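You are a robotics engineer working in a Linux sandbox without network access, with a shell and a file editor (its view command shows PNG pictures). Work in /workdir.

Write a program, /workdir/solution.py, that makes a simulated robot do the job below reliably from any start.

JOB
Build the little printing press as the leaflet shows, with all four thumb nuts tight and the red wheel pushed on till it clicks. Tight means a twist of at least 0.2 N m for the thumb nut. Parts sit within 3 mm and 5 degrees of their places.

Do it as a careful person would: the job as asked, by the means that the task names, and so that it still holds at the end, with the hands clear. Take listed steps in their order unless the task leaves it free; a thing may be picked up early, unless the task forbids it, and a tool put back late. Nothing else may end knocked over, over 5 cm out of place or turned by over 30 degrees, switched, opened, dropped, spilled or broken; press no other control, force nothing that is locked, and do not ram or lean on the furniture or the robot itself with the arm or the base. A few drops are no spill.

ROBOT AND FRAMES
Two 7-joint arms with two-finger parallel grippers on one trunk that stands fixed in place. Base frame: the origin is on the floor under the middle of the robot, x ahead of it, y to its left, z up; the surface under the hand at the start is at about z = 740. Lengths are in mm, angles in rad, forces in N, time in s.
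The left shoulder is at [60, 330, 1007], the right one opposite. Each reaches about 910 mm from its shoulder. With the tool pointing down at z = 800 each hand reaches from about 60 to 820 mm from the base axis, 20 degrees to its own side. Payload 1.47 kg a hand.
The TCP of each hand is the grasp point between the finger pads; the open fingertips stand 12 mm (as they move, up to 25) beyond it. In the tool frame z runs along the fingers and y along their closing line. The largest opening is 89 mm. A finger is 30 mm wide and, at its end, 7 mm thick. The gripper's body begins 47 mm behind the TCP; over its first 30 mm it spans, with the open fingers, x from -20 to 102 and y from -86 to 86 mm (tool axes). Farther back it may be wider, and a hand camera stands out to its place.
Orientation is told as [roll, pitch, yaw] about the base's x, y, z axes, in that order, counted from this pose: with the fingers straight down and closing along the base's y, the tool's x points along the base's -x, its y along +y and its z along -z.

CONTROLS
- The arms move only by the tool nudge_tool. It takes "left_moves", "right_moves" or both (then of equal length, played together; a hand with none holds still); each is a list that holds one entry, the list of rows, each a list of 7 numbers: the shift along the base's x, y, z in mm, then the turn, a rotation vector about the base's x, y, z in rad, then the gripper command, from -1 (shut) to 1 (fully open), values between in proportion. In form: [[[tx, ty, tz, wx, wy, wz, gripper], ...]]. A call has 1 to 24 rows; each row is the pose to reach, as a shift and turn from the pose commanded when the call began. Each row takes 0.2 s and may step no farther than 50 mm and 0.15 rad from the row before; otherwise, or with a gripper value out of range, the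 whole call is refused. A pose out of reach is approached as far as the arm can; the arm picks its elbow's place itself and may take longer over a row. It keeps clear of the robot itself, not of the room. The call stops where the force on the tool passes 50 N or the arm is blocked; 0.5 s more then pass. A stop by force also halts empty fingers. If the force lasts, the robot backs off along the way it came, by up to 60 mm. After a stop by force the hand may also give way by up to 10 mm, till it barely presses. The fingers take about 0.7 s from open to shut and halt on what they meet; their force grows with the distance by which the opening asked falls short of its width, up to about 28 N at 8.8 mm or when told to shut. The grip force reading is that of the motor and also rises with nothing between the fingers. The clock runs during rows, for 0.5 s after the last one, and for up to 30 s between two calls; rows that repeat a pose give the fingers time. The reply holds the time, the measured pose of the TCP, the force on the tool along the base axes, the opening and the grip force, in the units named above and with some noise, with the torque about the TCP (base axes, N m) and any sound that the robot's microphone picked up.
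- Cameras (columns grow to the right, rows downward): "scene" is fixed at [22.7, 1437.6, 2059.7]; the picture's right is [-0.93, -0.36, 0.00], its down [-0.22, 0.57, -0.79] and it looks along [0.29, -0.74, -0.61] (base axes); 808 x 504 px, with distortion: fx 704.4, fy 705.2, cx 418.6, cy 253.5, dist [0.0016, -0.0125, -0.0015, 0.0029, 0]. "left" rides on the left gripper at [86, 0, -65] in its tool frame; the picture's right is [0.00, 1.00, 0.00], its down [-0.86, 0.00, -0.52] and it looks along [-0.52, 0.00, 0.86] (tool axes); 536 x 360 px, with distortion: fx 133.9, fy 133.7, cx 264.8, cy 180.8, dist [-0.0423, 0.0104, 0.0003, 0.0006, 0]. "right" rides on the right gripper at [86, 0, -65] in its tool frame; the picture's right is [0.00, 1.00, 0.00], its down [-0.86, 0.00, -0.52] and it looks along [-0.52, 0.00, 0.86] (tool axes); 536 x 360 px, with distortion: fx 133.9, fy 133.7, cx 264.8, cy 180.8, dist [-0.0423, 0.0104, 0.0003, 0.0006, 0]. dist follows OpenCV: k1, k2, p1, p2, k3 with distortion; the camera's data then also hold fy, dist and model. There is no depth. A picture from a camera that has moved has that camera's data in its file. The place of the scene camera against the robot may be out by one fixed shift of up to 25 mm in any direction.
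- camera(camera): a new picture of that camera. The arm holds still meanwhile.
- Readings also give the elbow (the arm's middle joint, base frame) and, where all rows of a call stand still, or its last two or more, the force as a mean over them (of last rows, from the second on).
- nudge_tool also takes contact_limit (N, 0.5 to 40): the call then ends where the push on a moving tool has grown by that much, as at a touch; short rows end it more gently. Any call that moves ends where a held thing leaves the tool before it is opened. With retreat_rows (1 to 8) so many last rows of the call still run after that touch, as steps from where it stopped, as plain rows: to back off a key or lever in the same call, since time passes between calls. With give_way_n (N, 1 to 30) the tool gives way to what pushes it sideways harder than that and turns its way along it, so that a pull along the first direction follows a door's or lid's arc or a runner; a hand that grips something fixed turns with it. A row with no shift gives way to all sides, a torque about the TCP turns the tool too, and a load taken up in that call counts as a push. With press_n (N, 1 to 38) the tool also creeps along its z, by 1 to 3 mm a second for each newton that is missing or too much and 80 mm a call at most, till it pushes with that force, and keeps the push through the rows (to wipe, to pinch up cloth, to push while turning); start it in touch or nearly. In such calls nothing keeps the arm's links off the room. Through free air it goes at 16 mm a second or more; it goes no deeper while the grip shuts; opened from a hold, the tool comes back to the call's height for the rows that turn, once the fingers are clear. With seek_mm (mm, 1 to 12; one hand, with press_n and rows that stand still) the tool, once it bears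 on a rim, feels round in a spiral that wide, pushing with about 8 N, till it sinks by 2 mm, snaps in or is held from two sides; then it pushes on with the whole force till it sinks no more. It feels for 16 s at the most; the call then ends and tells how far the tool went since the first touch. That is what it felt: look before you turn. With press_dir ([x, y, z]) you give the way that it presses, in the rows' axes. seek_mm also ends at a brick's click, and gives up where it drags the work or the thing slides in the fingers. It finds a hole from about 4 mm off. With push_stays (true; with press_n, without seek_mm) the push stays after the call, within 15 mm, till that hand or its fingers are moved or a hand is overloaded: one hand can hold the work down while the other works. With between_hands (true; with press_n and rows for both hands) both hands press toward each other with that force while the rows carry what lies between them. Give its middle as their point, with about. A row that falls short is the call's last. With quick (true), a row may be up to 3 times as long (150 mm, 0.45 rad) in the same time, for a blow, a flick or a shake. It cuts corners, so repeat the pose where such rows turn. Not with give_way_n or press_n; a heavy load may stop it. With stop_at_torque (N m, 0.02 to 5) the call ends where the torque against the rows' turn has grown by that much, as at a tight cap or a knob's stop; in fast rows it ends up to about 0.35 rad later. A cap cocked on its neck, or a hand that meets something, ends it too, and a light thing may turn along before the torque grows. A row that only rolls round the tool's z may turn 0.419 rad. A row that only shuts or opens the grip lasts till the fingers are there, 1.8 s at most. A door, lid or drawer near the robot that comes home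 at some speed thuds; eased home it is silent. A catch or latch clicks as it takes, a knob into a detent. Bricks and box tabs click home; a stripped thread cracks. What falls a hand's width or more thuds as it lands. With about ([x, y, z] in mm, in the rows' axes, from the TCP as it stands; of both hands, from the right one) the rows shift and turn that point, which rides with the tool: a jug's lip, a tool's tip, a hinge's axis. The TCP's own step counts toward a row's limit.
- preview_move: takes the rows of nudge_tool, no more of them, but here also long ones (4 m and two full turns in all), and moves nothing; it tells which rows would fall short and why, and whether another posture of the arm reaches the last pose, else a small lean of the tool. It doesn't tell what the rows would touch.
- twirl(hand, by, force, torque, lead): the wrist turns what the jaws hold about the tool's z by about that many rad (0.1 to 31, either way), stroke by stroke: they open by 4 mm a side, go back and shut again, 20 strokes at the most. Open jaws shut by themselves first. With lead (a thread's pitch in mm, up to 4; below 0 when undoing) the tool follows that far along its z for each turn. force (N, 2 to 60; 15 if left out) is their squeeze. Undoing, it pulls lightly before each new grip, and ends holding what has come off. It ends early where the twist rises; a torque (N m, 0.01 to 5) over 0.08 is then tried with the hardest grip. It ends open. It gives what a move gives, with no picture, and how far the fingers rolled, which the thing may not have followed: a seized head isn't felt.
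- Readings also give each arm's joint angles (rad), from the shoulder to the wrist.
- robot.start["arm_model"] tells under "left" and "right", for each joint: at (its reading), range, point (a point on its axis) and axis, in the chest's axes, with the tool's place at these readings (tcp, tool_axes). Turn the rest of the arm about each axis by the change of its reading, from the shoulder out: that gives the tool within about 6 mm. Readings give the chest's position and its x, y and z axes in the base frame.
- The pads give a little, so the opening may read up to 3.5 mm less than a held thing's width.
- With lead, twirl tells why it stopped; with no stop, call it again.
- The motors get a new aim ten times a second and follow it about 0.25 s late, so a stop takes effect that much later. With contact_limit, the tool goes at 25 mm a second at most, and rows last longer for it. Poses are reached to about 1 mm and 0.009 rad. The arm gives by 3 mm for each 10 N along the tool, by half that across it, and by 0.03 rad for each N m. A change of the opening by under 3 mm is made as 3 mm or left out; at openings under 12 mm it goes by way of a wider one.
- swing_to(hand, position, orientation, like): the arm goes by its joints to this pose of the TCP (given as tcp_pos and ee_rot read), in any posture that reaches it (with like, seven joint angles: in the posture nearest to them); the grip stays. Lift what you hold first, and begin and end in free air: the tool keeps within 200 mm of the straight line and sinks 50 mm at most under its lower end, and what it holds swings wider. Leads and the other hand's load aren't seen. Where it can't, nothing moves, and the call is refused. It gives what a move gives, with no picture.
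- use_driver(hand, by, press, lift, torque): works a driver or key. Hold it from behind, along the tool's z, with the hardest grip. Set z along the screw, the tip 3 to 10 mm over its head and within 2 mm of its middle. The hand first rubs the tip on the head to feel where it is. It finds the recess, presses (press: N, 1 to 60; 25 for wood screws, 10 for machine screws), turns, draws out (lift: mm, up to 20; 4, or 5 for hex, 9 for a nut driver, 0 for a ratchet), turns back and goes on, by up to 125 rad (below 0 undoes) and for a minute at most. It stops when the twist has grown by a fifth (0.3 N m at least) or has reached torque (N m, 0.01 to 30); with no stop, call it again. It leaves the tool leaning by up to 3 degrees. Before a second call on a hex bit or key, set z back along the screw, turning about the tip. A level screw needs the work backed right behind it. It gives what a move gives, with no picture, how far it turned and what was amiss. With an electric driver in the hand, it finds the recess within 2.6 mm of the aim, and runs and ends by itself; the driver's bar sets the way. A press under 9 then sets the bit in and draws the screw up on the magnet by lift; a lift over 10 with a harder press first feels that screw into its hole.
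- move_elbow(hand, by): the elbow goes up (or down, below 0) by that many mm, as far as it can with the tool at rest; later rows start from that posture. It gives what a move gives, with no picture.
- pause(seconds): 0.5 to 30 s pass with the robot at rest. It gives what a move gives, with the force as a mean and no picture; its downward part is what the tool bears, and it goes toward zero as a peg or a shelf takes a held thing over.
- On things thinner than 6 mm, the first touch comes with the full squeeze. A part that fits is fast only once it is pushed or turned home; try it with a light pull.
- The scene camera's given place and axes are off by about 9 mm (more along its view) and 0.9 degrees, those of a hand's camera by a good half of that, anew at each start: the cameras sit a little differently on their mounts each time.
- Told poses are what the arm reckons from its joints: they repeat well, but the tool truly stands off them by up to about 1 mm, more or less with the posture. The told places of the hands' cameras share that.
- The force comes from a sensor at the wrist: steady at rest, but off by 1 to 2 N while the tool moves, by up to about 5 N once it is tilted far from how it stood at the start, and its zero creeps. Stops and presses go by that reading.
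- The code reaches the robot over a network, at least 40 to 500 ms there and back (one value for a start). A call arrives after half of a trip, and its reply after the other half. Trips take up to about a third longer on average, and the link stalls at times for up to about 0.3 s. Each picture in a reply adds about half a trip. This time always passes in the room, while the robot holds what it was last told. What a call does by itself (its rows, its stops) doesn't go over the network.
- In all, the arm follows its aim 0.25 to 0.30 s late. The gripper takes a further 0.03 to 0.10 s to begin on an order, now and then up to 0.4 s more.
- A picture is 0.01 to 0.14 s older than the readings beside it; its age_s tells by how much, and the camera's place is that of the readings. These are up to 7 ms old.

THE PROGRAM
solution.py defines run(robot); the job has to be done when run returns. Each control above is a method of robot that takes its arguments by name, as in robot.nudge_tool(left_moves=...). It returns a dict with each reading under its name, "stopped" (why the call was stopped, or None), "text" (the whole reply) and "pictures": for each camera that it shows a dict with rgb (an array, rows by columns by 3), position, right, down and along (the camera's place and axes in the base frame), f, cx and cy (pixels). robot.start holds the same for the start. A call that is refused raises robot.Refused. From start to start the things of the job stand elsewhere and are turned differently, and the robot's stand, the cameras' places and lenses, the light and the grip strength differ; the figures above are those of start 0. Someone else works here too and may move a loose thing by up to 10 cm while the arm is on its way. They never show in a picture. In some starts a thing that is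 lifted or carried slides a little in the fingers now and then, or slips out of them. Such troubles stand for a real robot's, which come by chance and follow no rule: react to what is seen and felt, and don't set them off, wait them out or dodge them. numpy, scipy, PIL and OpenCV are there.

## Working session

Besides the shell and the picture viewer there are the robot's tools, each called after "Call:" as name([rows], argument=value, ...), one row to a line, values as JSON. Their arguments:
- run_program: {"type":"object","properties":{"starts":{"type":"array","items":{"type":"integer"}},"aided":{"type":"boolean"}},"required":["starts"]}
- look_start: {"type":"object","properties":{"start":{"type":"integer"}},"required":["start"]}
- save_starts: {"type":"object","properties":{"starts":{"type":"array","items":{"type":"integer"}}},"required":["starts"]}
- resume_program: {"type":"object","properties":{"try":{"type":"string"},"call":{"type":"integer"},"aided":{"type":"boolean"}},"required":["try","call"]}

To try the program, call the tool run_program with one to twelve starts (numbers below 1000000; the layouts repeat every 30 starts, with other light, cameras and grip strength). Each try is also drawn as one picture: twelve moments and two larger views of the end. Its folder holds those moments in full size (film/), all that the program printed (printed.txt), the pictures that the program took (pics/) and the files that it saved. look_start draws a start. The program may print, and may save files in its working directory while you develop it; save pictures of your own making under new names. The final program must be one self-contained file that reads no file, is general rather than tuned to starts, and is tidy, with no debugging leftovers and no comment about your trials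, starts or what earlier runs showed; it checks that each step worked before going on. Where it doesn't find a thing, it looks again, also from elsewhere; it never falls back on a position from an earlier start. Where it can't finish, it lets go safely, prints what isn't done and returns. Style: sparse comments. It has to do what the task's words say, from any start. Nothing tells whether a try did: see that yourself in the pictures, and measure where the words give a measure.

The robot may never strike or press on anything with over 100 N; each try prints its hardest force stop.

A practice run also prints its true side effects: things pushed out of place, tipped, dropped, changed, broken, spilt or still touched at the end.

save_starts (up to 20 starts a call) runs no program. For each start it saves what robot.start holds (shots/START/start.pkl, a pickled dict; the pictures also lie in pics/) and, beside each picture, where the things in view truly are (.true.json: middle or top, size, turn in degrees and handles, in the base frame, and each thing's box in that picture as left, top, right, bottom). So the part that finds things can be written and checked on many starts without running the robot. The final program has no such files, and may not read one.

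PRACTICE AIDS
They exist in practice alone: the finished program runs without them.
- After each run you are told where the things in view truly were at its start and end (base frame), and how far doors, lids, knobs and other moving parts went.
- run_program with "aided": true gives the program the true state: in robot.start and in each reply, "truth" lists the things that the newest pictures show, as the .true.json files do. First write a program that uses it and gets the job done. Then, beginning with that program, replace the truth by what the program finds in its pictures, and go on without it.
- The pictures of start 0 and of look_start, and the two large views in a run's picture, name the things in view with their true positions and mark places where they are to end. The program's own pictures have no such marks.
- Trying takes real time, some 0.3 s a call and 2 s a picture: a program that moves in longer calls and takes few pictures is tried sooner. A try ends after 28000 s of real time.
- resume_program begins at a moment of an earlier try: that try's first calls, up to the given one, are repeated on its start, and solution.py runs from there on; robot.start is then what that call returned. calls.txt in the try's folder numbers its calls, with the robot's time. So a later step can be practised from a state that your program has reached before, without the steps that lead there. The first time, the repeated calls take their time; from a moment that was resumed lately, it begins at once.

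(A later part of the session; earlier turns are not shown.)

```bash
cd /workdir/dev; cat src/e_eye.py src/f_find.py; cut -c1-200 src/e0_colours.py | head -30
```

```text
# ---------------------------------------------------------------- seeing

def table_grid(step, z=TABLE, x=(280, 880), y=(-700, 500)):
    return np.stack(np.meshgrid(np.arange(*x, step), np.arange(*y, step), [z], indexing="ij"), -1)[:, :, 0]


def paint(image, points, value):
    cv2.fillConvexPoly(image, cv2.convexHull(np.round(points * 8).astype(np.int32)), value, cv2.LINE_8, 3)


class View:
    """One picture of a hand camera."""

    def __init__(self, picture, arm):
        self.arm, self.tool, self.gap = arm, arm.T, arm.gap
        u, _, v = np.linalg.svd(np.array([picture["right"], picture["down"], picture["along"]], float).T)
        self.told = pose(picture["position"], u @ v)
        self.focal = vec(picture["f"], picture.get("fy", picture["f"]))
        self.centre = vec(picture["cx"], picture["cy"])
        self.lens = np.array(picture.get("dist", np.zeros(5)), float)
        self.rgb = np.asarray(picture["rgb"][:int(self.centre[1] + 0.74 * self.focal[1])], np.float32) / 255
        self.linear = self.rgb ** 2.2
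        self.size = vec(*self.rgb.shape[1::-1])
        self.fingers = (gripper(round(self.gap))[1], self.tool)

    @property
    def T(self):
        return self.told @ self.arm.mount

    def project(self, Q):
        """Pixels of points that are given in the camera's frame."""
        k1, k2, p1, p2, k3 = self.lens
        z = np.maximum(Q[..., 2], 1.0)
        x, y = Q[..., 0] / z, Q[..., 1] / z
        r2 = np.minimum(x * x + y * y, 6.5)
        f = 1 + r2 * (k1 + r2 * (k2 + r2 * k3))
        return np.stack([x * f + 2 * p1 * x * y + p2 * (r2 + 2 * x * x),
                         y * f + p1 * (r2 + 2 * y * y) + 2 * p2 * x * y], -1) * self.focal + self.centre

    def pixels(self, P):
        return self.project(apply(inv(self.T), P))

    def inside(self, uv, border=5):
        return np.all((uv > border) & (uv < self.size - border), -1)

    def density(self, P):
        """Pixels per square millimetre at these points, as the camera faces them; nil outside the picture."""
        Q = apply(inv(self.T), P)
        return self.inside(self.project(Q)) * self.focal.prod() / np.sum(Q ** 2, -1)

    def odds(self):
        """For each stuff, the log odds that a pixel shows it."""
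        q = np.log(cv2.GaussianBlur(self.rgb, (0, 0), 0.6) + 0.02)
        tone = np.dstack([q[..., 0] - q[..., 1], q[..., 2] - q[..., 1], q[..., 1]])
        uv = self.pixels(table_grid(12.0)).reshape(-1, 2)
        samples = self.sample(tone, uv[None, self.inside(uv)])[0]
        table = np.median(samples[np.argsort(np.abs(samples[:, :2] - PINE) @ (2, 1))[:int(0.7 * len(samples))]], 0)
        tone -= table
        bare = np.exp(-np.sum((tone / np.float32([0.07, 0.2, 1])) ** 2, 2, keepdims=True))
        small = cv2.resize(np.dstack([tone * bare, bare]), None, fx=0.25, fy=0.25, interpolation=cv2.INTER_AREA)
        small = cv2.GaussianBlur(small, (0, 0), 2.5) + 0.05 * cv2.GaussianBlur(small, (0, 0), 10)
        around = cv2.resize(small[..., :3] / (small[..., 3:] + 1e-3), tone.shape[1::-1])
        layer = np.tanh(np.dstack([tone - around, around + np.float32([0, 0, table[2] + 0.7])]) @ TONES[:-1] + TONES[-1])
        p = {stuff: np.exp(layer @ np.float32(w[:-1]) + w[-1]) for stuff, w in STUFFS.items()}
        total = sum(p.values())
        odds = {stuff: np.clip(np.log(a / (0.6 * p["table"] + 0.04 * (total - a) + 1e-9)), -3, 3) for stuff, a in p.items()}
        return {**odds, "cap": -odds["red"]}

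    def uncovered(self, solids):
        """A mask of the pixels that neither the gripper nor these solids fill."""
        mask = np.ones(self.rgb.shape[:2], np.float32)
        for S, T in [self.fingers, *solids]:
            for rings, _ in S.pieces:
                Q = apply(inv(self.T) @ T, rings.reshape(-1, 3))
                a, b = Q[Q[:, 2] > 5, None], Q[Q[:, 2] <= 5]
                if len(a):
                    cuts = a + (b - a) * (a[..., 2:] - 5) / (a[..., 2:] - b[:, 2:])
                    paint(mask, self.project(np.vstack([a[:, 0], cuts.reshape(-1, 3)])), 0)
        return mask

    def hidden(self, P, others):
        """Which of these points lie behind the fingers or other solids."""
        eye, hidden = self.T[:3, 3], np.zeros(len(P), bool)
        rays, ranges = unit(P - eye), np.linalg.norm(P - eye, axis=1)
        for S, T in [self.fingers, *others]:
            offset = apply(T, S.middle) - eye
            near = ~hidden & (np.linalg.norm(np.cross(rays, offset), axis=1) < S.radius) \
                & (ranges > np.linalg.norm(offset) - S.radius)
            if near.any():
                hidden[near] = S.cast(apply(inv(T), eye), rays[near] @ T[:3, :3])[0] < ranges[near] - 1.0
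        return hidden

    def edges(self, S, M, others, most=350):
        """The clean visible edges of S at pose M in the camera's frame: points, pixels, outward normals, stuffs."""
        eye = inv(M)[:3, 3]
        facing = np.einsum("nij,nj->ni", S.flanks, S.points - eye) < 0
        sharp = np.sum(S.flanks[:, 0] * S.flanks[:, 1], 1) < 0.8
        Q = apply(M, S.points)
        i = np.nonzero(((facing[:, 0] != facing[:, 1]) | facing[:, 0] & sharp) & self.inside(self.project(Q)))[0]
        i = i[::max(1, len(i) // (3 * most), int(0.5 * np.linalg.norm(eye - S.middle) / self.focal[0]))]
        ranges = np.linalg.norm(Q[i], axis=1)
        across = np.cross(unit(S.points[i] - eye), S.tangents[i])
        keep = (S.cast(eye, unit(S.points[i] - eye))[0] > ranges - 0.4) & (np.linalg.norm(across, axis=1) > 0.25)
        P, along, across = S.points[i][keep], S.tangents[i][keep], unit(across[keep])
        uv = self.project(apply(M, P))
        normal = unit(self.project(apply(M, P + 0.1 * along)) - uv)[:, ::-1] * (-1, 1)
        pixel = across * (0.1 / np.sum((self.project(apply(M, P + 0.1 * across)) - uv) * normal, 1))[:, None]
        a, b, c, d = (S.cast(eye, unit(P + pixel * s - eye)) for s in (-1.5, -0.05, 0.05, 1.5))

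        def same(p, q):
            smooth = (np.sum(p[2] * q[2], 1) > 0.75) & (np.abs(np.minimum(p[0], 1e4) - np.minimum(q[0], 1e4)) < 15)
            return (S.stuff[p[1]] == S.stuff[q[1]]) & ((p[1] < 0) | smooth)

        outline = S.stuff[b[1]] != S.stuff[c[1]]
        plain = (S.stuff[a[1]] == S.stuff[b[1]]) & (S.stuff[c[1]] == S.stuff[d[1]])
        keep = np.where(outline, plain, ~same(b, c) & same(a, b) & same(c, d))
        for s in (-2, 2):
            keep[keep] = ~self.hidden(apply(self.T @ M, (P + pixel * s)[keep]), others)
        flip = b[0] > c[0]
        normal[flip] *= -1
        stuff = S.stuff[np.where(flip, c[1], b[1])]
        keep &= stuff != "wood"
        return P[keep], uv[keep], normal[keep], stuff[keep], outline[keep]

    def sample(self, image, uv, border=cv2.BORDER_REPLICATE):
        uv = uv.astype(np.float32)
        return cv2.remap(image, uv[..., 0], uv[..., 1], cv2.INTER_LINEAR, borderMode=border)

    def steps(self, uv, normal, stuff, outline, reach):
        """Offset and strength of the likeliest colour step along each normal; an outline has its stuff within."""
        s = np.arange(-reach - 1, reach + 1.01, 0.25)
        line = uv[:, None] + s[:, None] * normal[:, None]
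        profile = sum(self.sample(self.linear, line + k * normal[:, None, ::-1] * (-1, 1)) for k in (-1, 0, 1)) / 3
        ahead, behind, s = profile[:, 6:], profile[:, :-6], s[3:-3]
        slope = np.linalg.norm(ahead - behind, axis=2)
        contrast = np.linalg.norm(np.log((ahead + 0.015) / (behind + 0.015)), axis=2)
        peak = (slope[:, 1:-1] >= slope[:, 2:]) & (slope[:, 1:-1] > slope[:, :-2])
        fitting = np.full(contrast.shape, 0.6 if reach <= 4 else 0.0)
        for name in STUFFS.keys() & set(stuff[outline]):
            i = outline & (stuff == name)
            within, beyond = (self.sample(self.odds[name], line[i, 3:-3] + d * normal[i, None]) for d in (-1.3, 1.3))
            fitting[i] = np.clip(0.45 + 0.1 * within + 0.15 * (within - beyond), 0.1, 1)
        merit = peak * (np.minimum(contrast, 1) * fitting * np.exp(-(s / reach) ** 2))[:, 1:-1]
        row, j = np.arange(len(uv)), merit.argmax(1) + 1
        left, top, right = slope[row, j - 1], slope[row, j], slope[row, j + 1]
        offset = s[j] + np.clip(0.125 * (left - right) / np.minimum(left - 2 * top + right, -1e-9), -0.25, 0.25)
        return offset, np.clip(contrast[row, j] / 0.4, 0, 1) ** 2 * fitting[row, j] * (merit.max(1) > 0)


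def align(S, views, place, sigma, reaches, others=()):
    """Fits parameters so that the edges of S at place(x, k), in camera k's frame, lie on those in the pictures.

    Also tells what share of the outline was met, and the parameters' remaining spread."""
    sigma = np.array(sigma, float)
    x, support, H = np.zeros(len(sigma)), 0.0, np.eye(len(sigma))
    for reach in reaches:
        found = []
        for k, view in enumerate(views):
            P, uv, normal, stuff, outline = view.edges(S, place(x * sigma, k), others)
            if len(P):
                offset, weight = view.steps(uv, normal, stuff, outline, reach)
                found.append((k, P, uv + normal * offset[:, None], normal, weight, outline))
        if not found:
            return x * sigma, 0.0, sigma

        def misses(y):
            return np.concatenate([np.sum((views[k].project(apply(place(y * sigma, k), P)) - uv) * n, 1)
                                   for k, P, uv, n, _, _ in found])

        weight, outline = (np.concatenate([f[j] for f in found]) for j in (4, 5))
        miss = misses(x)
        J = np.array([misses(x + 1e-3 * e) - miss for e in np.eye(len(x))]).T * 1e3
        step = np.zeros(len(x))
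        for scale in reach * np.linspace(0.6, 0.25, 6):
            w = weight / (1 + ((miss + J @ step) / max(scale, 0.5)) ** 2) ** 2 / (0.25 * reach) ** 2 / 3
            H = J.T @ (J * w[:, None]) + np.eye(len(x))
            step = -np.linalg.solve(H, J.T @ (w * miss) + x)
        x = x + step
        support = float(np.sum(weight * np.exp(-((miss + J @ step) / 0.8) ** 2)) / (np.where(outline, 1, 0.6).sum() + 3))
    return x * sigma, support, np.sqrt(np.diag(np.linalg.inv(H))) * sigma


def settle(S, T, views, sigma, reaches=(3, 2, 1.5, 1.5), others=()):
    cameras = [inv(view.T) for view in views]
    d, support, spread_ = align(S, views, lambda x, k: cameras[k] @ nudged(T, x, S.middle), sigma, reaches, others)
    return nudged(T, d, S.middle), support, spread_


def calibrate(views, F, reaches):
    """Finds the frame's pose together with the camera's true place on its hand."""
    arm = views[0].arm
    cameras = [view.T for view in views]
    sigma = [6, 6, 0.3, 0.001, 0.001, 0.03] + [4, 4, 5, 0.01, 0.01, 0.01] + [0.3, 0.3, 0.3, 1e-3, 1e-3, 1e-3] * len(views)

    def place(x, k):
        return inv(cameras[k] @ twist(x[6:12]) @ twist(x[12 + 6 * k:18 + 6 * k])) @ F @ twist(x[:6])

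    x, support, _ = align(FRAME, views, place, sigma, reaches)
    arm.mount = arm.mount @ twist(x[6:12])
    return F @ twist(x[:6]), support


# ---------------------------------------------------------------- finding things

def likeness(S, T, views, others):
    """The mean odds of the right colours over what should show of S at T, and how many pixels that is."""
    aims = S.low + (S.high - S.low) * (np.arange(500)[:, None] * vec(0.8192, 0.6710, 0.5497) % 1)
    total = count = 1e-6
    for view in views:
        eye = apply(inv(T), view.T[:3, 3])
        rays = unit(aims - eye)
        reach, piece, _ = S.cast(eye, rays)
        P, stuff = apply(T, eye + rays[piece >= 0] * reach[piece >= 0, None]), S.stuff[piece[piece >= 0]]
        area = np.abs(unit(S.middle - eye)) @ ((S.high - S.low).prod() / (S.high - S.low))
        weight = view.density(P) * ~view.hidden(P, others) * area / len(aims)
        for name in view.odds.keys() & set(stuff):
            i = stuff == name
            total += view.sample(view.odds[name], view.pixels(P[None, i]))[0] @ weight[i]
            count += weight[i].sum()
    return total / count, count


def match(S, poses, views, masks, reach, step):
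    """That one of the poses, shifted along the table by up to `reach`, whose silhouettes cover the best colours."""
    centre = apply(poses[0], S.middle)
    n, m = int(1.5 * S.radius / step) + 1, int(reach / step)
    line = np.arange(-n - m, n + m + 1) * step
    grid = centre + np.stack(np.meshgrid(line, line, [0], indexing="ij"), -1)[:, :, 0]
    stuffs = sorted(views[0].odds.keys() & set(S.stuff))
    ends = np.cumsum([2 * rings.shape[1] for rings, _ in S.pieces])[:-1]
    scores = np.zeros((len(poses), 2 * m + 1, 2 * m + 1))
    for view, mask in zip(views, masks):
        eye, uv = view.T[:3, 3], view.pixels(grid)
        maps = [view.sample(view.odds[stuff] * mask, uv, cv2.BORDER_CONSTANT) for stuff in stuffs]
        weight = (eye[2] - centre[2]) / np.linalg.norm(eye - centre) ** 2
        for score, T in zip(scores, poses):
            P = apply(T, S.corners)
            P = eye + (P - eye) * (eye[2] - centre[2]) / np.maximum(eye[2] - P[:, 2:], 10)
            canvas = np.zeros((2 * n + 1,) * 2, np.uint8)
            for points, stuff in zip(np.split((P - centre)[:, 1::-1] / step + n, ends), S.stuff):
                paint(canvas, points, stuffs.index(stuff) + 1 if stuff in stuffs else 0)
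            for k, image in enumerate(maps):
                score += weight * cv2.matchTemplate(image, np.float32(canvas == k + 1), cv2.TM_CCORR)
    k, i, j = np.unravel_index(scores.argmax(), scores.shape)
    return shifted(poses[k], vec(i - m, j - m, 0) * step)


def best_views(S, T, views, others, most=6):
    P = apply(T, S.probes[::len(S.probes) // 25])
    worth = [np.sum(view.density(P) * ~view.hidden(P, others)) for view in views]
    return [views[k] for k in np.argsort(worth)[::-1][:most] if worth[k] > 0.1 * max(worth)]


def turned(S, T, angles):
    return [nudged(T, vec(0, 0, 0, 0, 0, a), S.middle) for a in angles]


def locate(S, poses, views, masks, reach):
    """A coarse match, then a finer one about it."""
    step = max(S.radius / 18, 1.5)
    T = match(S, poses, views, masks, reach, step)
    return match(S, turned(S, T, np.radians([0, -8, -4, 4, 8])), views, masks, 2 * step, step / 2)


def peaks(stuff, grid, size, views, masks):
    """Places on this grid where the pictures agree on a colour, the likeliest first."""
    total, seen = 0.0, 0.0
    for view, mask in zip(views, masks):
        uv, weight = view.pixels(grid), np.sqrt(view.density(grid))
        total += weight * view.sample(view.odds[stuff] * mask, uv)
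        seen += weight * view.sample(mask, uv)
    score = cv2.GaussianBlur(total / (seen + 0.25 * np.sqrt(len(views))), (0, 0), size / 12)
    while score.max() > 0.15:
        place = grid.reshape(-1, 3)[score.argmax()]
        score[np.linalg.norm(grid - place, axis=2) < 1.3 * size] = 0
        yield place


def bareness(S, T, views, others):
    """What share of the table round about S looks bare."""
    a = np.arange(24) * np.pi / 12
    u, P = np.c_[np.cos(a), np.sin(a), 0 * a], apply(T, S.corners)
    ring = np.vstack([P[(P @ u.T).argmax(0)] + u * d for d in (7, 16)]) * (1, 1, 0) + TABLE * EZ
    bare = count = 1e-6
    for view in views:
        weight = view.density(ring) * ~view.hidden(ring, [(S, T), *others])
        bare += weight @ (view.sample(view.odds["table"], view.pixels(ring[None]))[0] > 0)
        count += weight.sum()
    return bare / count


def find_frame(views):
    masks = [view.uncovered([]) for view in views]
    for x, y, _ in itertools.islice(peaks("green", table_grid(3.0, TABLE + 70), 120, views, masks), 4):
        F = locate(FRAME, turned(FRAME, flat(x, y, TABLE), np.radians(range(-80, 90, 10))), views, masks, 90)
        colour, pixels = likeness(FRAME, F, views, [])
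        if colour > 1.3 and pixels > 1000:
            return F
    return None


def rested(kind, T):
    """T put level on the table or on the part's rest, where it is nearly so."""
    for R, shelf in itertools.product(kind.lies, (kind.shelf, 0)):
        lean = np.cross(T[:3, :3] @ R[2], EZ)
        even = nudged(T, np.r_[0, 0, 0, lean], kind.solid.middle)
        even[2, 3] = kind.lying(R, shelf)[2, 3]
        if T[2, :3] @ R[2] > np.cos(0.06) and abs(even[2, 3] - T[2, 3]) < 4:
            return even
    return T


class Find:
    """A part fitted to the pictures. Its mark is above nil if it is really there; its score ranks it among rivals."""

    def __init__(self, kind, T, views, others, doubt=1.0):
        S, self.views = kind.solid, best_views(kind.solid, T, views, others)
        sway = doubt * (0.01 + kind.shelf / 160)
        sigma = [4, 4, doubt * (1 + kind.shelf / 3), sway, sway, 0.1]
        T, _, _ = settle(S, T, self.views, sigma, (7, 4, 3, 2)[kind is not BED:], others)
        self.T, self.support, _ = settle(S, rested(kind, T), self.views, [2, 2, 0.3, 0.003, 0.003, 0.03], (2, 1.5), others)
        self.colour, self.pixels = likeness(S, self.T, self.views, others)
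        self.score = self.support + 0.2 * self.colour
        self.mark = min(self.support - 0.2, self.score - 0.55, self.pixels / 40 - 1)


def identify(kind, place, views, masks, others, tipped):
    """The best fit of a part near this place, however it is turned; with `tipped`, however it lies."""
    S, finds = kind.solid, []
    for k, R in enumerate(kind.lies if tipped else kind.lies[:1]):
        T = shifted(kind.lying(R, kind.shelf * (k == 0)), place * (1, 1, 0))
        near = best_views(S, T, views, others)
        span = 1 if kind is NUT and abs(R[2, 2]) > 0.9 else 180
        for flip in (0, 180)[:1 + (span > 1 and (k > 0 or not kind.flips))] if near else ():
            yaws = np.radians(np.arange(0, span, 12) + flip - 84)
            rough = locate(S, turned(S, T, yaws), near, [masks[view] for view in near], max(0.8 * S.radius, 14))
            finds.append(Find(kind, rough, views, others))
            finds[-1].score -= 0.02 * (k > 0 or flip > 0)
    finds.sort(key=lambda find: -find.score)
    for find in finds[:2] if tipped and len(views) > 1 else ():
        finds.append(Find(kind, find.T, views, others, 25 if kind.rest is None else 2))
        finds[-1].score -= 0.06
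    return max(finds, key=lambda find: find.score, default=None)


def discover(kind, wanted, views, others, grid, tipped):
    """The likeliest parts of this kind over this grid."""
    S, found, others = kind.solid, [], list(others)
    masks = {view: view.uncovered(others) for view in views}
    height = kind.lying(np.eye(3), kind.shelf)[2, 3] + S.middle[2] - TABLE
    grid = grid + EZ * (min(height, 30) if tipped else height)

    def vacant(p, margin):
        return all(B.distance(apply(inv(TB), p[None]), 20) > margin for B, TB in others)

    places = (p for p in peaks(kind.stuff, grid, max(kind.width, 20), views, masks.values()) if vacant(p, 4))
    for place in itertools.islice(places, wanted + 4):
        find = identify(kind, place, views, masks, others, tipped)
        if find:
            find.mark -= max(0, 0.6 - bareness(S, find.T, find.views, others))
            if find.mark > 0 and vacant(apply(find.T, S.middle), 0):
                found.append(find)
                others.append((S, find.T))
                masks.update({view: mask * view.uncovered([(S, find.T)]) for view, mask in masks.items()})
        if sum(find.mark > 0.28 for find in found) >= wanted:
            break
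    return sorted(found, key=lambda find: -find.mark)[:wanted]


# ---------------------------------------------------------------- colours

# A one-layer network: a pixel's colour against the table's (TONES), to the stuff that it shows (STUFFS).
TONES = np.float32([
    [0.78, -11.14, 13.97, 6.07, 2.27, -0.11, -1.25, -10.01, 3.71, 13.38, -13.84],
    [0.65, -1.91, -2.89, 1.43, -0.16, -6.66, -1.19, -1.14, 1.55, 0.38, -0.79],
    [-1.82, -0.51, 4.16, 2.34, 0.52, -0.59, 1.78, 0.72, 0.66, 1.33, -3.08],
    [-0.98, -9.81, 4.67, 7.60, -81.35, 5.72, 7.30, -18.56, 0.84, 10.23, -0.91],
    [1.43, -4.02, -1.93, -1.10, -9.67, -0.87, 1.80, -5.02, 4.15, 3.07, -0.51],
    [-0.41, -0.46, 0.67, 0.93, -0.42, -1.35, 1.35, 0.45, 0.76, 0.59, -1.46],
    [-1.76, 1.18, -0.64, 0.53, 0.31, 1.98, 0.03, 0.42, 1.28, 0.62, 2.79],
])
STUFFS = {
    "table": [-1.94, -0.13, -2.63, 2.47, -0.14, 3.89, -0.81, 3.85, -3.56, 6.65, -1.61, -2.17],
    "wood": [0.13, 1.59, 1.00, 2.80, -0.52, -0.11, 1.32, -4.83, 0.10, 0.78, 3.46, -2.07],
    "green": [0.50, -1.38, -1.44, -4.64, 0.52, 0.59, 3.71, 1.02, -1.31, -2.36, -0.00, 0.10],
    "red": [-0.29, 0.73, 1.99, 4.84, -1.61, -0.14, -3.44, 0.50, 0.54, 1.21, -0.98, -0.89],
    "orange": [-3.19, -5.56, -0.23, -1.51, -0.81, 2.94, 3.49, -0.43, -1.73, -0.02, -3.05, 1.52],
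    "brown": [-3.74, -5.40, 0.06, 2.69, 0.10, 0.68, -1.46, -3.13, -2.52, -3.26, 3.20, 0.27],
    "yellow": [2.76, 2.12, 2.32, -3.20, 0.95, 1.42, 5.26, 2.65, 1.09, 1.37, 0.46, -0.13],
    "bronze": [0.51, -0.14, 1.17, -0.35, 1.22, 3.73, 4.44, -1.70, -1.20, -0.67, 0.50, 1.08],
    "white": [0.06, 3.87, -1.14, 2.24, 1.33, 0.26, -2.27, -0.14, 1.46, -1.52, -1.88, -0.27],
    "steel": [-0.69, -0.10, 1.18, 0.97, -0.29, -1.66, -3.87, 0.59, 1.97, -1.76, 2.65, 0.58],
    "black": [3.68, 3.33, -1.34, -4.52, 0.33, -3.93, -2.26, 2.06, 4.20, -0.36, -1.57, -1.82],
    "rubber": [2.20, 1.11, -0.91, -1.83, -1.13, -7.64, -4.15, -0.45, 0.94, -0.02, -1.20, 3.97],
}
```

```bash
cd /workdir/dev; cat src/h_rig.py; sed -n 1,260p src/i_job.py
```

```text
# ---------------------------------------------------------------- moving and looking about the table

class Rig:
    """The robot and what it knows of the table."""

    def __init__(self, robot):
        self.robot, self.reading = robot, dict(robot.start)
        self.arms = [Arm(self, hand) for hand in HANDS]
        self.F, self.things, self.rests, self.busy = None, [], [], None
        self.lost, self.slots = [], []

    def call(self, name, **arguments):
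        try:
            reply = getattr(self.robot, name)(**arguments)
        except self.robot.Refused as refusal:
            raise Trouble(f"the robot refused: {refusal}")
        self.reading.update({"heard": None, **reply})
        return reply

    def look(self, arm):
        return View(self.call("camera", camera=arm.hand)["pictures"][arm.hand], arm)

    def loose(self, kind):
        return [t for t in self.things if t.kind is kind and t.seat is None]

    def solids(self, *but):
        return [(FRAME, self.F), (BACKDROP, self.F)] + [(t.solid, t.T) for t in self.things if t not in but]

    def obstacles(self, *but):
        return self.solids(*but) + self.rests if self.F is not None else []

    def parking(self, arm):
        return tool_pose(vec(360, 470 * arm.side, 1030, 0, 0, 1.57 * arm.side))

    def park(self):
        if self.busy:
            self.travel(self.busy, self.parking(self.busy), hold=0)
        self.busy = None

    def travel(self, arm, goal, gap=None, hold=2):
        """Goes through free air to `goal`: straight where the arm stays well placed, else by its joints, high up."""
        if self.busy is not arm:
            self.park()
        self.busy, load = arm, arm.load
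        hand, obstacles = gripper(round(arm.gap if gap is None else gap))[0], self.obstacles(load)
        if gap is not None and abs(gap - arm.asked) > 2:
            if clearance([(hand, arm.T)], obstacles, 6) < 6:
                self.travel(arm, tool_pose(arm.raised(stance(arm.T), 970)), hold=0)
            arm.jaws(gap)
        body = [(hand, np.eye(4))] + ([(load.solid, load.hold)] if load else [])
        route = arm.route(arm.T, arm.q, goal, body, obstacles)
        upright = arm.upright(goal)
        if route is None or upright is not None and np.abs(route[1] - upright)[:6].max() > (1.0 if load else 0.6):
            here, there = (tool_pose(arm.raised(stance(T), 1030)) for T in (arm.T, goal))
            start = arm.upright(there)
            up = arm.route(arm.T, arm.q, here, body, obstacles)
            if up and start is not None and arm.route(there, start, goal, body, obstacles):
                if not arm.send(up[0]):
                    raise Trouble("the arm was stopped on its way up")
                if not arm.swing(there) and arm.swing(self.parking(arm)):
                    arm.swing(there)
                route = arm.route(arm.T, arm.q, goal, body, obstacles)
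        if route is None:
            raise Trouble("there is no free way")
        if not arm.send(route[0] + [goal] * max(hold, not route[0])):
            raise Trouble("the arm was stopped on its way")

    def tour(self, arm, stances):
        """Pictures from those of these stances that the arm gets to."""
        for s in stances:
            try:
                self.travel(arm, tool_pose(arm.raised(vec(*s), 0)), OPEN)
            except Trouble:
                continue
            yield self.look(arm)

    def round_trip(self, arm, shift=0):
        (x, y), s = self.F[:2, 3] + shift, arm.side
        return list(self.tour(arm, [
            (520, y + 330 * s, 990, 0, 0, 0.7 * s), (x - 20, y + 10 * s, 935, 0, 0, (0.45 if y * s < 230 else 0.9) * s),
            (x - 10, y, 935, 0, 0, 1.57 * s), (x + 20, y, 935, 0, -0.4, 3.14 * s),
            (x + 30, y + 280 * s, 960, 0, -0.5, 3.14 * s), (450, y + 230 * s, 960, 0, -0.5, 3.14 * s)]))

    def survey(self):
        """Finds the frame, sets the hand cameras right by it, and finds the parts."""
        views = [View(self.reading["pictures"][arm.hand], arm) for arm in self.arms]
        for arm in self.arms:
            arm.swing(self.parking(arm))
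        self.F = find_frame(views)
        for arm, y in itertools.product(self.arms, (0, 250)):
            if self.F is None:
                self.F = find_frame(list(self.tour(arm, [(480, y * arm.side, 1100, 0, 0, a * arm.side) for a in (0.7, 1.57)])))
        if self.F is None:
            raise Trouble("the frame was not found")
        views, fits = [], []
        for arm in self.arms:
            own = self.round_trip(arm)
            if len(own) < 3:
                raise Trouble("the frame can't be looked at")
            F, _ = calibrate(own, self.F, (14, 10, 8, 6, 4, 3))
            F, support = calibrate(own, F, (2, 1.5, 1.5))
            views += own
            fits.append((support - 0.002 * np.linalg.norm(F[:3, 3] - arm.shoulder), F))
        self.F = max(fits, key=lambda fit: fit[0])[1]
        for kind in BOLD_FIRST:
            for find in discover(kind, len(kind.seats), views, self.solids(), self.area(self.F[:2, 3], 690), False):
                self.things.append(Thing(kind, find.T))
                if kind.rest:
                    self.rests.append((kind.rest, flat(*find.T[:2, 3], TABLE, heading(find.T))))
                    self.slots.append((kind, find.T))

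    def area(self, place, half):
        x, y = place
        return table_grid(3.0, TABLE, (max(x - half, 255), min(x + half, self.F[0, 3] + 290)), (y - half, y + half))

    def missing(self, kind):
        return len(kind.seats) - sum(t.kind is kind for t in self.things)

    def forget(self, thing):
        self.things.remove(thing)
        self.lost.append(thing.middle[:2])

    def search_near(self, place):
        """Looks from three sides at a place where something is amiss, and finds anew the parts that have moved."""
        x, y = place
        arm = min(self.arms, key=lambda a: abs(y - a.shoulder[1]) - 150 * (a is self.busy))
        s = arm.side
        stances = [(x, y, 920, 0, 0, 1.57 * s), (x - 70, y + 60 * s, 920, 0, 0, 0.7 * s), (x - 20, y - 70 * s, 920, 0, -0.2, 2.6 * s),
                   (x + 20, y, 960, 0, -0.4, 3.14 * s), (x - 60, y, 980, 0, 0, 0.3 * s)]
        views = list(itertools.islice(self.tour(arm, stances), 3))
        if len(views) < 2:
            return
        for thing in [t for t in self.things if t.seat is None and np.linalg.norm(t.middle[:2] - place) < 200]:
            find = Find(thing.kind, thing.T, views, self.solids(thing), 0.3)
            if find.pixels > 150 and find.mark < 0.1:
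                self.things.remove(thing)
        for kind in filter(self.missing, BOLD_FIRST):
            for find in discover(kind, self.missing(kind), views, self.solids(), self.area(place, 300), True):
                self.things.append(Thing(kind, find.T))
                if np.linalg.norm(self.things[-1].middle[:2] - place) > 150:
                    self.forget(self.things[-1])

    def follow_up(self):
        """Looks at the places where parts were lost or glimpsed."""
        for _ in range(6):
            if self.lost and any(map(self.missing, KINDS)):
                self.search_near(self.lost.pop(0))
        self.lost.clear()

    def search(self, kinds):
        """Looks all over the table for the missing parts of these kinds; False if some stay missing."""
        for shift in (vec(0, 0), vec(60, -110), vec(-80, 110), vec(-150, -200)):
            if any(map(self.missing, kinds)):
                views = [view for arm in sorted(self.arms, key=lambda a: a is not self.busy) for view in self.round_trip(arm, shift)]
                for kind in filter(self.missing, kinds):
                    finds = discover(kind, self.missing(kind) + 1, views, self.solids(), self.area(self.F[:2, 3], 750), True)
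                    self.lost += [apply(find.T, kind.solid.middle)[:2] for find in finds]
                self.follow_up()
        return not any(map(self.missing, kinds))


# ---------------------------------------------------------------- handling parts

class Builder(Rig):
    def __init__(self, robot):
        super().__init__(robot)
        self.open = [(kind, seat) for kind in KINDS for seat in range(len(kind.seats))]

    def seat_pose(self, kind, seat, F=None):
        return (self.F if F is None else F) @ flat(*kind.seats[seat])

    def sources(self, things):
        return [Stop(arm, t, t.T, self.obstacles(t)) for t in things for arm in self.arms]

    def plan_mount(self, sources, seat):
        kind = sources[0].kind
        goal = shifted(self.seat_pose(kind, seat), kind.way * kind.short)
        obstacles = self.obstacles(*self.loose(kind))
        targets = {arm: Stop(arm, sources[0].thing, goal, obstacles, kind.rise, kind.way, kind.drop) for arm in self.arms}
        return best_plan([(source, targets[source.arm]) for source in sources]), targets

    def free_spots(self, thing, near):
        """Level places on the table with room all round for this part and the fingers, the nearest first."""
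        x, y = self.F[:2, 3]
        grid = table_grid(30.0, TABLE + 6, (310, x), (y - 480, y + 480)).reshape(-1, 3)
        room = np.min([S.distances(apply(inv(T), grid)) for S, T in self.obstacles(thing)], 0)
        room = np.minimum(room, grid[:, 0] - 270) - thing.solid.radius
        cost = np.linalg.norm(grid[:, :2] - near, axis=1) + 6 * np.maximum(70 - room, 0)
        return [grid[k] * (1, 1, 0) for k in np.argsort(cost) if room[k] > 15]

    def stands(self, thing):
        """Poses to lay a part in for a new grasp: upright if may be, else nearer to it, else just handier."""
        kind, up = thing.kind, thing.T[2, 2]
        for owner, T in self.slots:
            if owner is kind and kind.rest is RACK and clearance([(kind.solid, T)], self.solids(), 4) > 3:
                yield T
        spots = self.free_spots(thing, vec(430, 0))[:12:6]
        better = [R for R in kind.lies if R[2, 2] > min(0.9, up + 0.5)]
        for R in sorted(better, key=lambda R: -R[2, 2]) + [kind.toppled(thing.T)[:3, :3]] * int(up < 0.9):
            for spot, quarter in itertools.product(spots, range(2 if R[2, 2] > 0.9 and kind.flips else 4)):
                yield flat(*spot, quarter * np.pi / 2) @ kind.lying(R)

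    def plan_shift(self, sources, targets=None):
        """A plan to lay a part down elsewhere; if upright, then so that it can be taken for one of the targets."""
        sources = sorted((s for s in sources if best_plan([(s, s)])), key=lambda source: source.cost.min())
        for thing in dict.fromkeys(source.thing for source in sources):
            obstacles = self.obstacles(thing)
            for T in self.stands(thing):
                plan = best_plan([(s, Stop(s.arm, thing, T, obstacles, 20)) for s in sources if s.thing is thing], 150)
                if plan and (T[2, 2] < 0.9 or not targets
                             or best_plan([(Stop(a, thing, T, obstacles), targets[a]) for a in self.arms])):
                    return plan
        return None

    def sight_loose(self, thing, view, reach, turn):
        """Finds a loose part anew, near where it should lie."""
        kind, S, others = thing.kind, thing.solid, self.solids(thing)
        rough = locate(S, turned(S, thing.T, np.radians(range(-turn, turn + 1, 12))), [view], [view.uncovered(others)], reach)
        find = max((Find(kind, T, [view], others, 0.3) for T in (thing.T, rough)), key=lambda find: find.score)
        if find.mark < 0:
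            self.forget(thing)
            raise Trouble(f"the {kind.name} is not where it was")
        thing.T = kind.like(find.T, thing.T)

    def take(self, plan, lift=28):
        """Looks at the part from close by, pinches it and lifts it."""
        arm, thing = plan.arm, plan.thing
        kind, grasp = thing.kind, plan.turn @ plan.hold
        self.travel(arm, over(kind, thing.T @ grasp, HOVER), plan.gap)
        if thing.seat is None:
            planned = thing.T @ grasp
            self.sight_loose(thing, self.look(arm), 16, 24)
            shift, turn = apart(thing.T @ grasp, planned)
            if shift > 5 or turn > 0.12:
                raise Trouble(f"the {kind.name} lies otherwise")
        tool = thing.T @ grasp
        arm.line(over(kind, tool, 24))
        if arm.creep(tool, 6) < 3:
            arm.jaws(0)
        if arm.asked or abs(arm.gap - plan.width) > 2:
            arm.jaws(plan.gap)
            arm.line(over(kind, tool, HOVER))
            if thing.seat is None:
                self.forget(thing)
            raise Trouble(f"the {kind.name} was missed")
        thing.hold = shifted(inv(plan.hold), (inv(arm.T) @ tool)[:3, 3] * (1, 0, 1))
        arm.load, thing.width, thing.origin = thing, arm.gap, thing.T @ plan.turn
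        if lift and not arm.line(shifted(arm.T, lift * EZ), pace=0.1, hold=0, contact_limit=25):
            arm.line(tool, pace=0.1)
            self.let_go(arm)
            raise Trouble(f"the {kind.name} is caught")

    def sight_load(self, arm, view):
        """Finds how the part sits between the fingers, where it may have sagged or swung."""
        thing, camera = arm.load, inv(view.T) @ arm.T
        S, others, droop = thing.solid, self.solids(thing), 0.04 if thing.kind is BED else 0.004
        pivot = vec(0, 0, fingertip(thing.width) - 5)

        def fit(sag, sigma, reaches):
            def hold(x):
                sunk = shifted(thing.hold, -(sag + x[6]) * arm.T[2, :3])
                return nudged(sunk, x[:6], apply(inv(sunk), pivot))

            x, support, _ = align(S, [view], lambda x, k: camera @ hold(x), sigma, reaches, others)
            return support, hold(x)

        support, hold = fit(0, [1.2, 0.5, 0.5, droop, 0.012, 0.004, 0.4], (3, 2, 1.5, 1.5))
        for slack, gain in ((1, 0.07), (5, 0.15)):
            if slack == 1 or support < 0.35:
                sigma = [slack, 0.5, 0.5 * slack, 3 * droop, 0.15, 0.01, 3]
                other = max((fit(sag, sigma, (9, 6, 4, 3, 2, 1.5)[2 * (slack == 1):]) for sag in (2, 7)), key=lambda f: f[0])
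                moved = np.linalg.norm(apply(other[1], S.corners) - apply(hold, S.corners), axis=1).max()
                if other[0] > support + (gain if moved > 2 else 0.3):
                    support, hold = other
        thing.hold, thing.T = hold, arm.T @ hold
        return support

    def sight_frame(self, view):
        """The frame as this picture shows it, which shares the picture's errors with the parts in it."""
        return settle(FRAME, self.F, [view], [1, 1, 0.7, 0.002, 0.002, 0.004], (3, 2, 1.5, 1.5), self.solids()[2:])[0]

    def feel_in(self, arm, tool, start, end):
        """Slides the load from `start` to `end` along its way, feeling about where it is held up; gives the last aim."""
        kind = arm.load.kind
        way, offsets = kind.way, iter(kind.offsets)
        side, base, deepest, height, eased = np.zeros(3), np.zeros(3), start, start, False
        arm.send([shifted(tool, way * start)] * 3)
        idle = arm.force
        for attempt in range(len(kind.offsets) + 12):
            arm.creep(shifted(tool, side + way * end), 8 if height < kind.drop else 4)
            offset, push = (arm.T - tool)[:3, 3], arm.force - idle
            height, push = offset @ way, push - way * (push @ way)
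            if height < end + (3.2 if end < 0 else 1) or attempt > 4 and height < kind.drop - 8:
                return shifted(tool, side)
            if height < deepest - 3:
                base, deepest, offsets, eased = side, height, iter(kind.offsets), False
            if np.linalg.norm(push) > 2 and not eased:
                side = offset - way * height + 0.2 * push
            elif (step := next(offsets, None)) is not None:
                side = base + step
            else:
                break
            eased = np.linalg.norm(push) > 2 and not eased
            arm.send([shifted(tool, side + way * (height + 3))] * 2)
        arm.line(shifted(tool, side + way * start), pace=0.25)
        raise Trouble(f"the {kind.name} does not go in")

    def set_in(self, plan, seat):
        """Brings the held part to its seat, slides it in and lets go."""
        arm, thing, kind, way = plan.arm, plan.thing, plan.thing.kind, plan.way
        for attempt in range(3):
            self.travel(arm, shifted(plan.goal, way * plan.rise) @ inv(thing.hold))
            view = self.look(arm)
            self.sight_load(arm, view)
            goal = self.sight_frame(view) @ inv(self.F) @ plan.goal
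            tool = goal @ inv(thing.hold)
            if apart(tool, plan.goal @ plan.hold)[0] > 12 or arm.follow(arm.q, [shifted(tool, way * plan.rise)]) is None \
                    or clearance([(gripper(round(thing.width + 7))[0], shifted(tool, way * plan.drop))], self.obstacles(thing), 1) < 0:
                raise Trouble(f"the {kind.name} has slid in the fingers")
            arm.line(shifted(tool, way * plan.rise))
            try:
                if kind is BED:
                    tilted = nudged(tool, np.r_[0, 0, 0, 0.04 * goal[:3, 0] * -1], thing.hold[:3, 3])
                    arm.line(shifted(tilted, way * plan.rise))
                    tool = shifted(tool, (self.feel_in(arm, tilted, plan.rise, 5) - tilted)[:3, 3])
                    if arm.creep(shifted(tool, -1.5 * way), 6) > 3:
                        arm.line(shifted(tilted, way * 5), shifted(tilted, way * plan.rise), pace=0.25)
                        raise Trouble("the bed does not go down")
                else:
                    tool = self.feel_in(arm, tool, plan.rise, plan.drop or -1.5)
                break
            except Trouble:
                arm.check_load()
                if attempt == 2:
                    raise
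        self.let_go(arm, way)
        thing.T, thing.seat = goal if kind is NUT else plan.goal, seat

    def let_go(self, arm, way=EZ):
        width = arm.load.width
        arm.jaws(width + 9)
        clear = arm.T @ flat(0, 0, -18)
        arm.line(clear, tool_pose(arm.raised(stance(shifted(clear, 25 * way)), 0)), pace=0.5, hold=2)

    def set_down(self, arm, T):
        """Lays the held part down."""
        thing = arm.load
        self.travel(arm, shifted(T, 20 * EZ) @ inv(thing.hold))
        self.sight_load(arm, self.look(arm))
        tool = T @ inv(thing.hold)
        if apart(tool, arm.T)[1] > 0.25:
            tool = shifted(arm.T, -20 * EZ)
        arm.line(shifted(tool, 18 * EZ))
        arm.creep(shifted(tool, -4 * EZ))
        thing.T, thing.seat = rested(thing.kind, thing.kind.toppled(arm.T @ thing.hold)), None
        self.let_go(arm)

    def put_back(self, arm):
        """Lays the held part where it was taken from or, if the hand has no room there, on a free spot."""
        thing = arm.load
        lying = thing.kind.lying(thing.kind.toppled(arm.T @ thing.hold)[:3, :3])
        spots = self.free_spots(thing, arm.T[:2, 3])[:24:6]
        for T in [thing.origin] + [shifted(lying, spot + h * EZ) for h in (0, 8, 16) for spot in spots]:
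            tool, obstacles = T @ inv(thing.hold), self.obstacles(thing)
            if clearance([(gripper(round(thing.width + 8))[0], tool)], obstacles, 1) > 0 and arm.upright(tool, obstacles) is not None:
                return self.set_down(arm, T)
        raise Trouble(f"the {thing.kind.name} can't be laid down")

    def plan_push(self, thing, point):
        """An arm and a tool pose with a corner of the shut fingertips at this point of a seated part."""
        way, options = thing.kind.way, []
        for arm, lean, swing, sign in itertools.product(self.arms, np.radians(range(-65, 66, 5)), (0, 0.35, -0.35), (0, np.pi)):
            R = rot(EZ * swing) @ rot(EY * lean) @ DOWN @ rot(EZ * sign)
            tool = pose(point - R @ vec(-15 * np.sign(R[:, 0] @ way), 0, fingertip(0)), R)
            if lean and R[:, 2] @ way < -0.7 and arm.stretch(tool) < REACH - 4:
                inward = R[:2, 0] @ unit(arm.shoulder[:2] - point[:2])
                options.append((abs(lean) + abs(swing) + 0.3 * (arm is not self.busy) + 3 * max(inward - 0.7, 0), arm, tool))
        for _, arm, tool in sorted(options, key=lambda option: option[0]):
            hand = gripper(0)[0]
            if clearance([(hand, tool)], self.obstacles(thing), 3) > 1.5 and arm.upright(tool, self.obstacles()) is not None \
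                    and clearance([(hand, shifted(tool, (4 + thing.kind.short) * way))], self.obstacles(), 3) > 1.5:
                return arm, tool
        raise Stuck(f"the {thing.kind.name} can't be pushed home")

    def push_home(self, thing):
        """Pushes a white bearing down, or the wheel on till it clicks, with the shut fingertips."""
        kind, way = thing.kind, thing.kind.way
        home = self.seat_pose(kind, thing.seat)
        arm, tool = self.plan_push(thing, apply(home, kind.knob))
        self.travel(arm, shifted(tool, 25 * way), 0)
        idle, clicked = arm.force, False
        arm.creep(shifted(tool, -2 * way), 5)
        for _ in range(30):
            left, push = (arm.T - tool)[:3, 3] @ way, (arm.force - idle) @ way
            clicked = clicked or self.reading["heard"] is not None
            if clicked or push > (48 if kind is WHEEL else 8 if left < 1.5 else 20) or left < -4:
                break
            arm.send([shifted(arm.T, -way)] * 3)
        arm.line(shifted(arm.T, 25 * way), pace=0.3)
        if abs(left) > 2.5 or kind is WHEEL and not clicked:
            raise Trouble(f"the {kind.name} does not go home")
        thing.T = home

    def recover(self):
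        """Frees the hands after a step has gone wrong, and looks for what was lost."""
        for arm in self.arms:
            thing = arm.load
            if thing and arm.gap < 4:
                thing.T, arm.load = arm.T @ thing.hold, None
                self.forget(thing)
            elif thing:
                thing.width = arm.gap
                self.put_back(arm)
        self.follow_up()

    def shift(self, things, targets=None):
        """Moves one of these parts to a better place; False if none can be taken."""
        plan = self.plan_shift(self.sources(things), targets)
        if plan:
```

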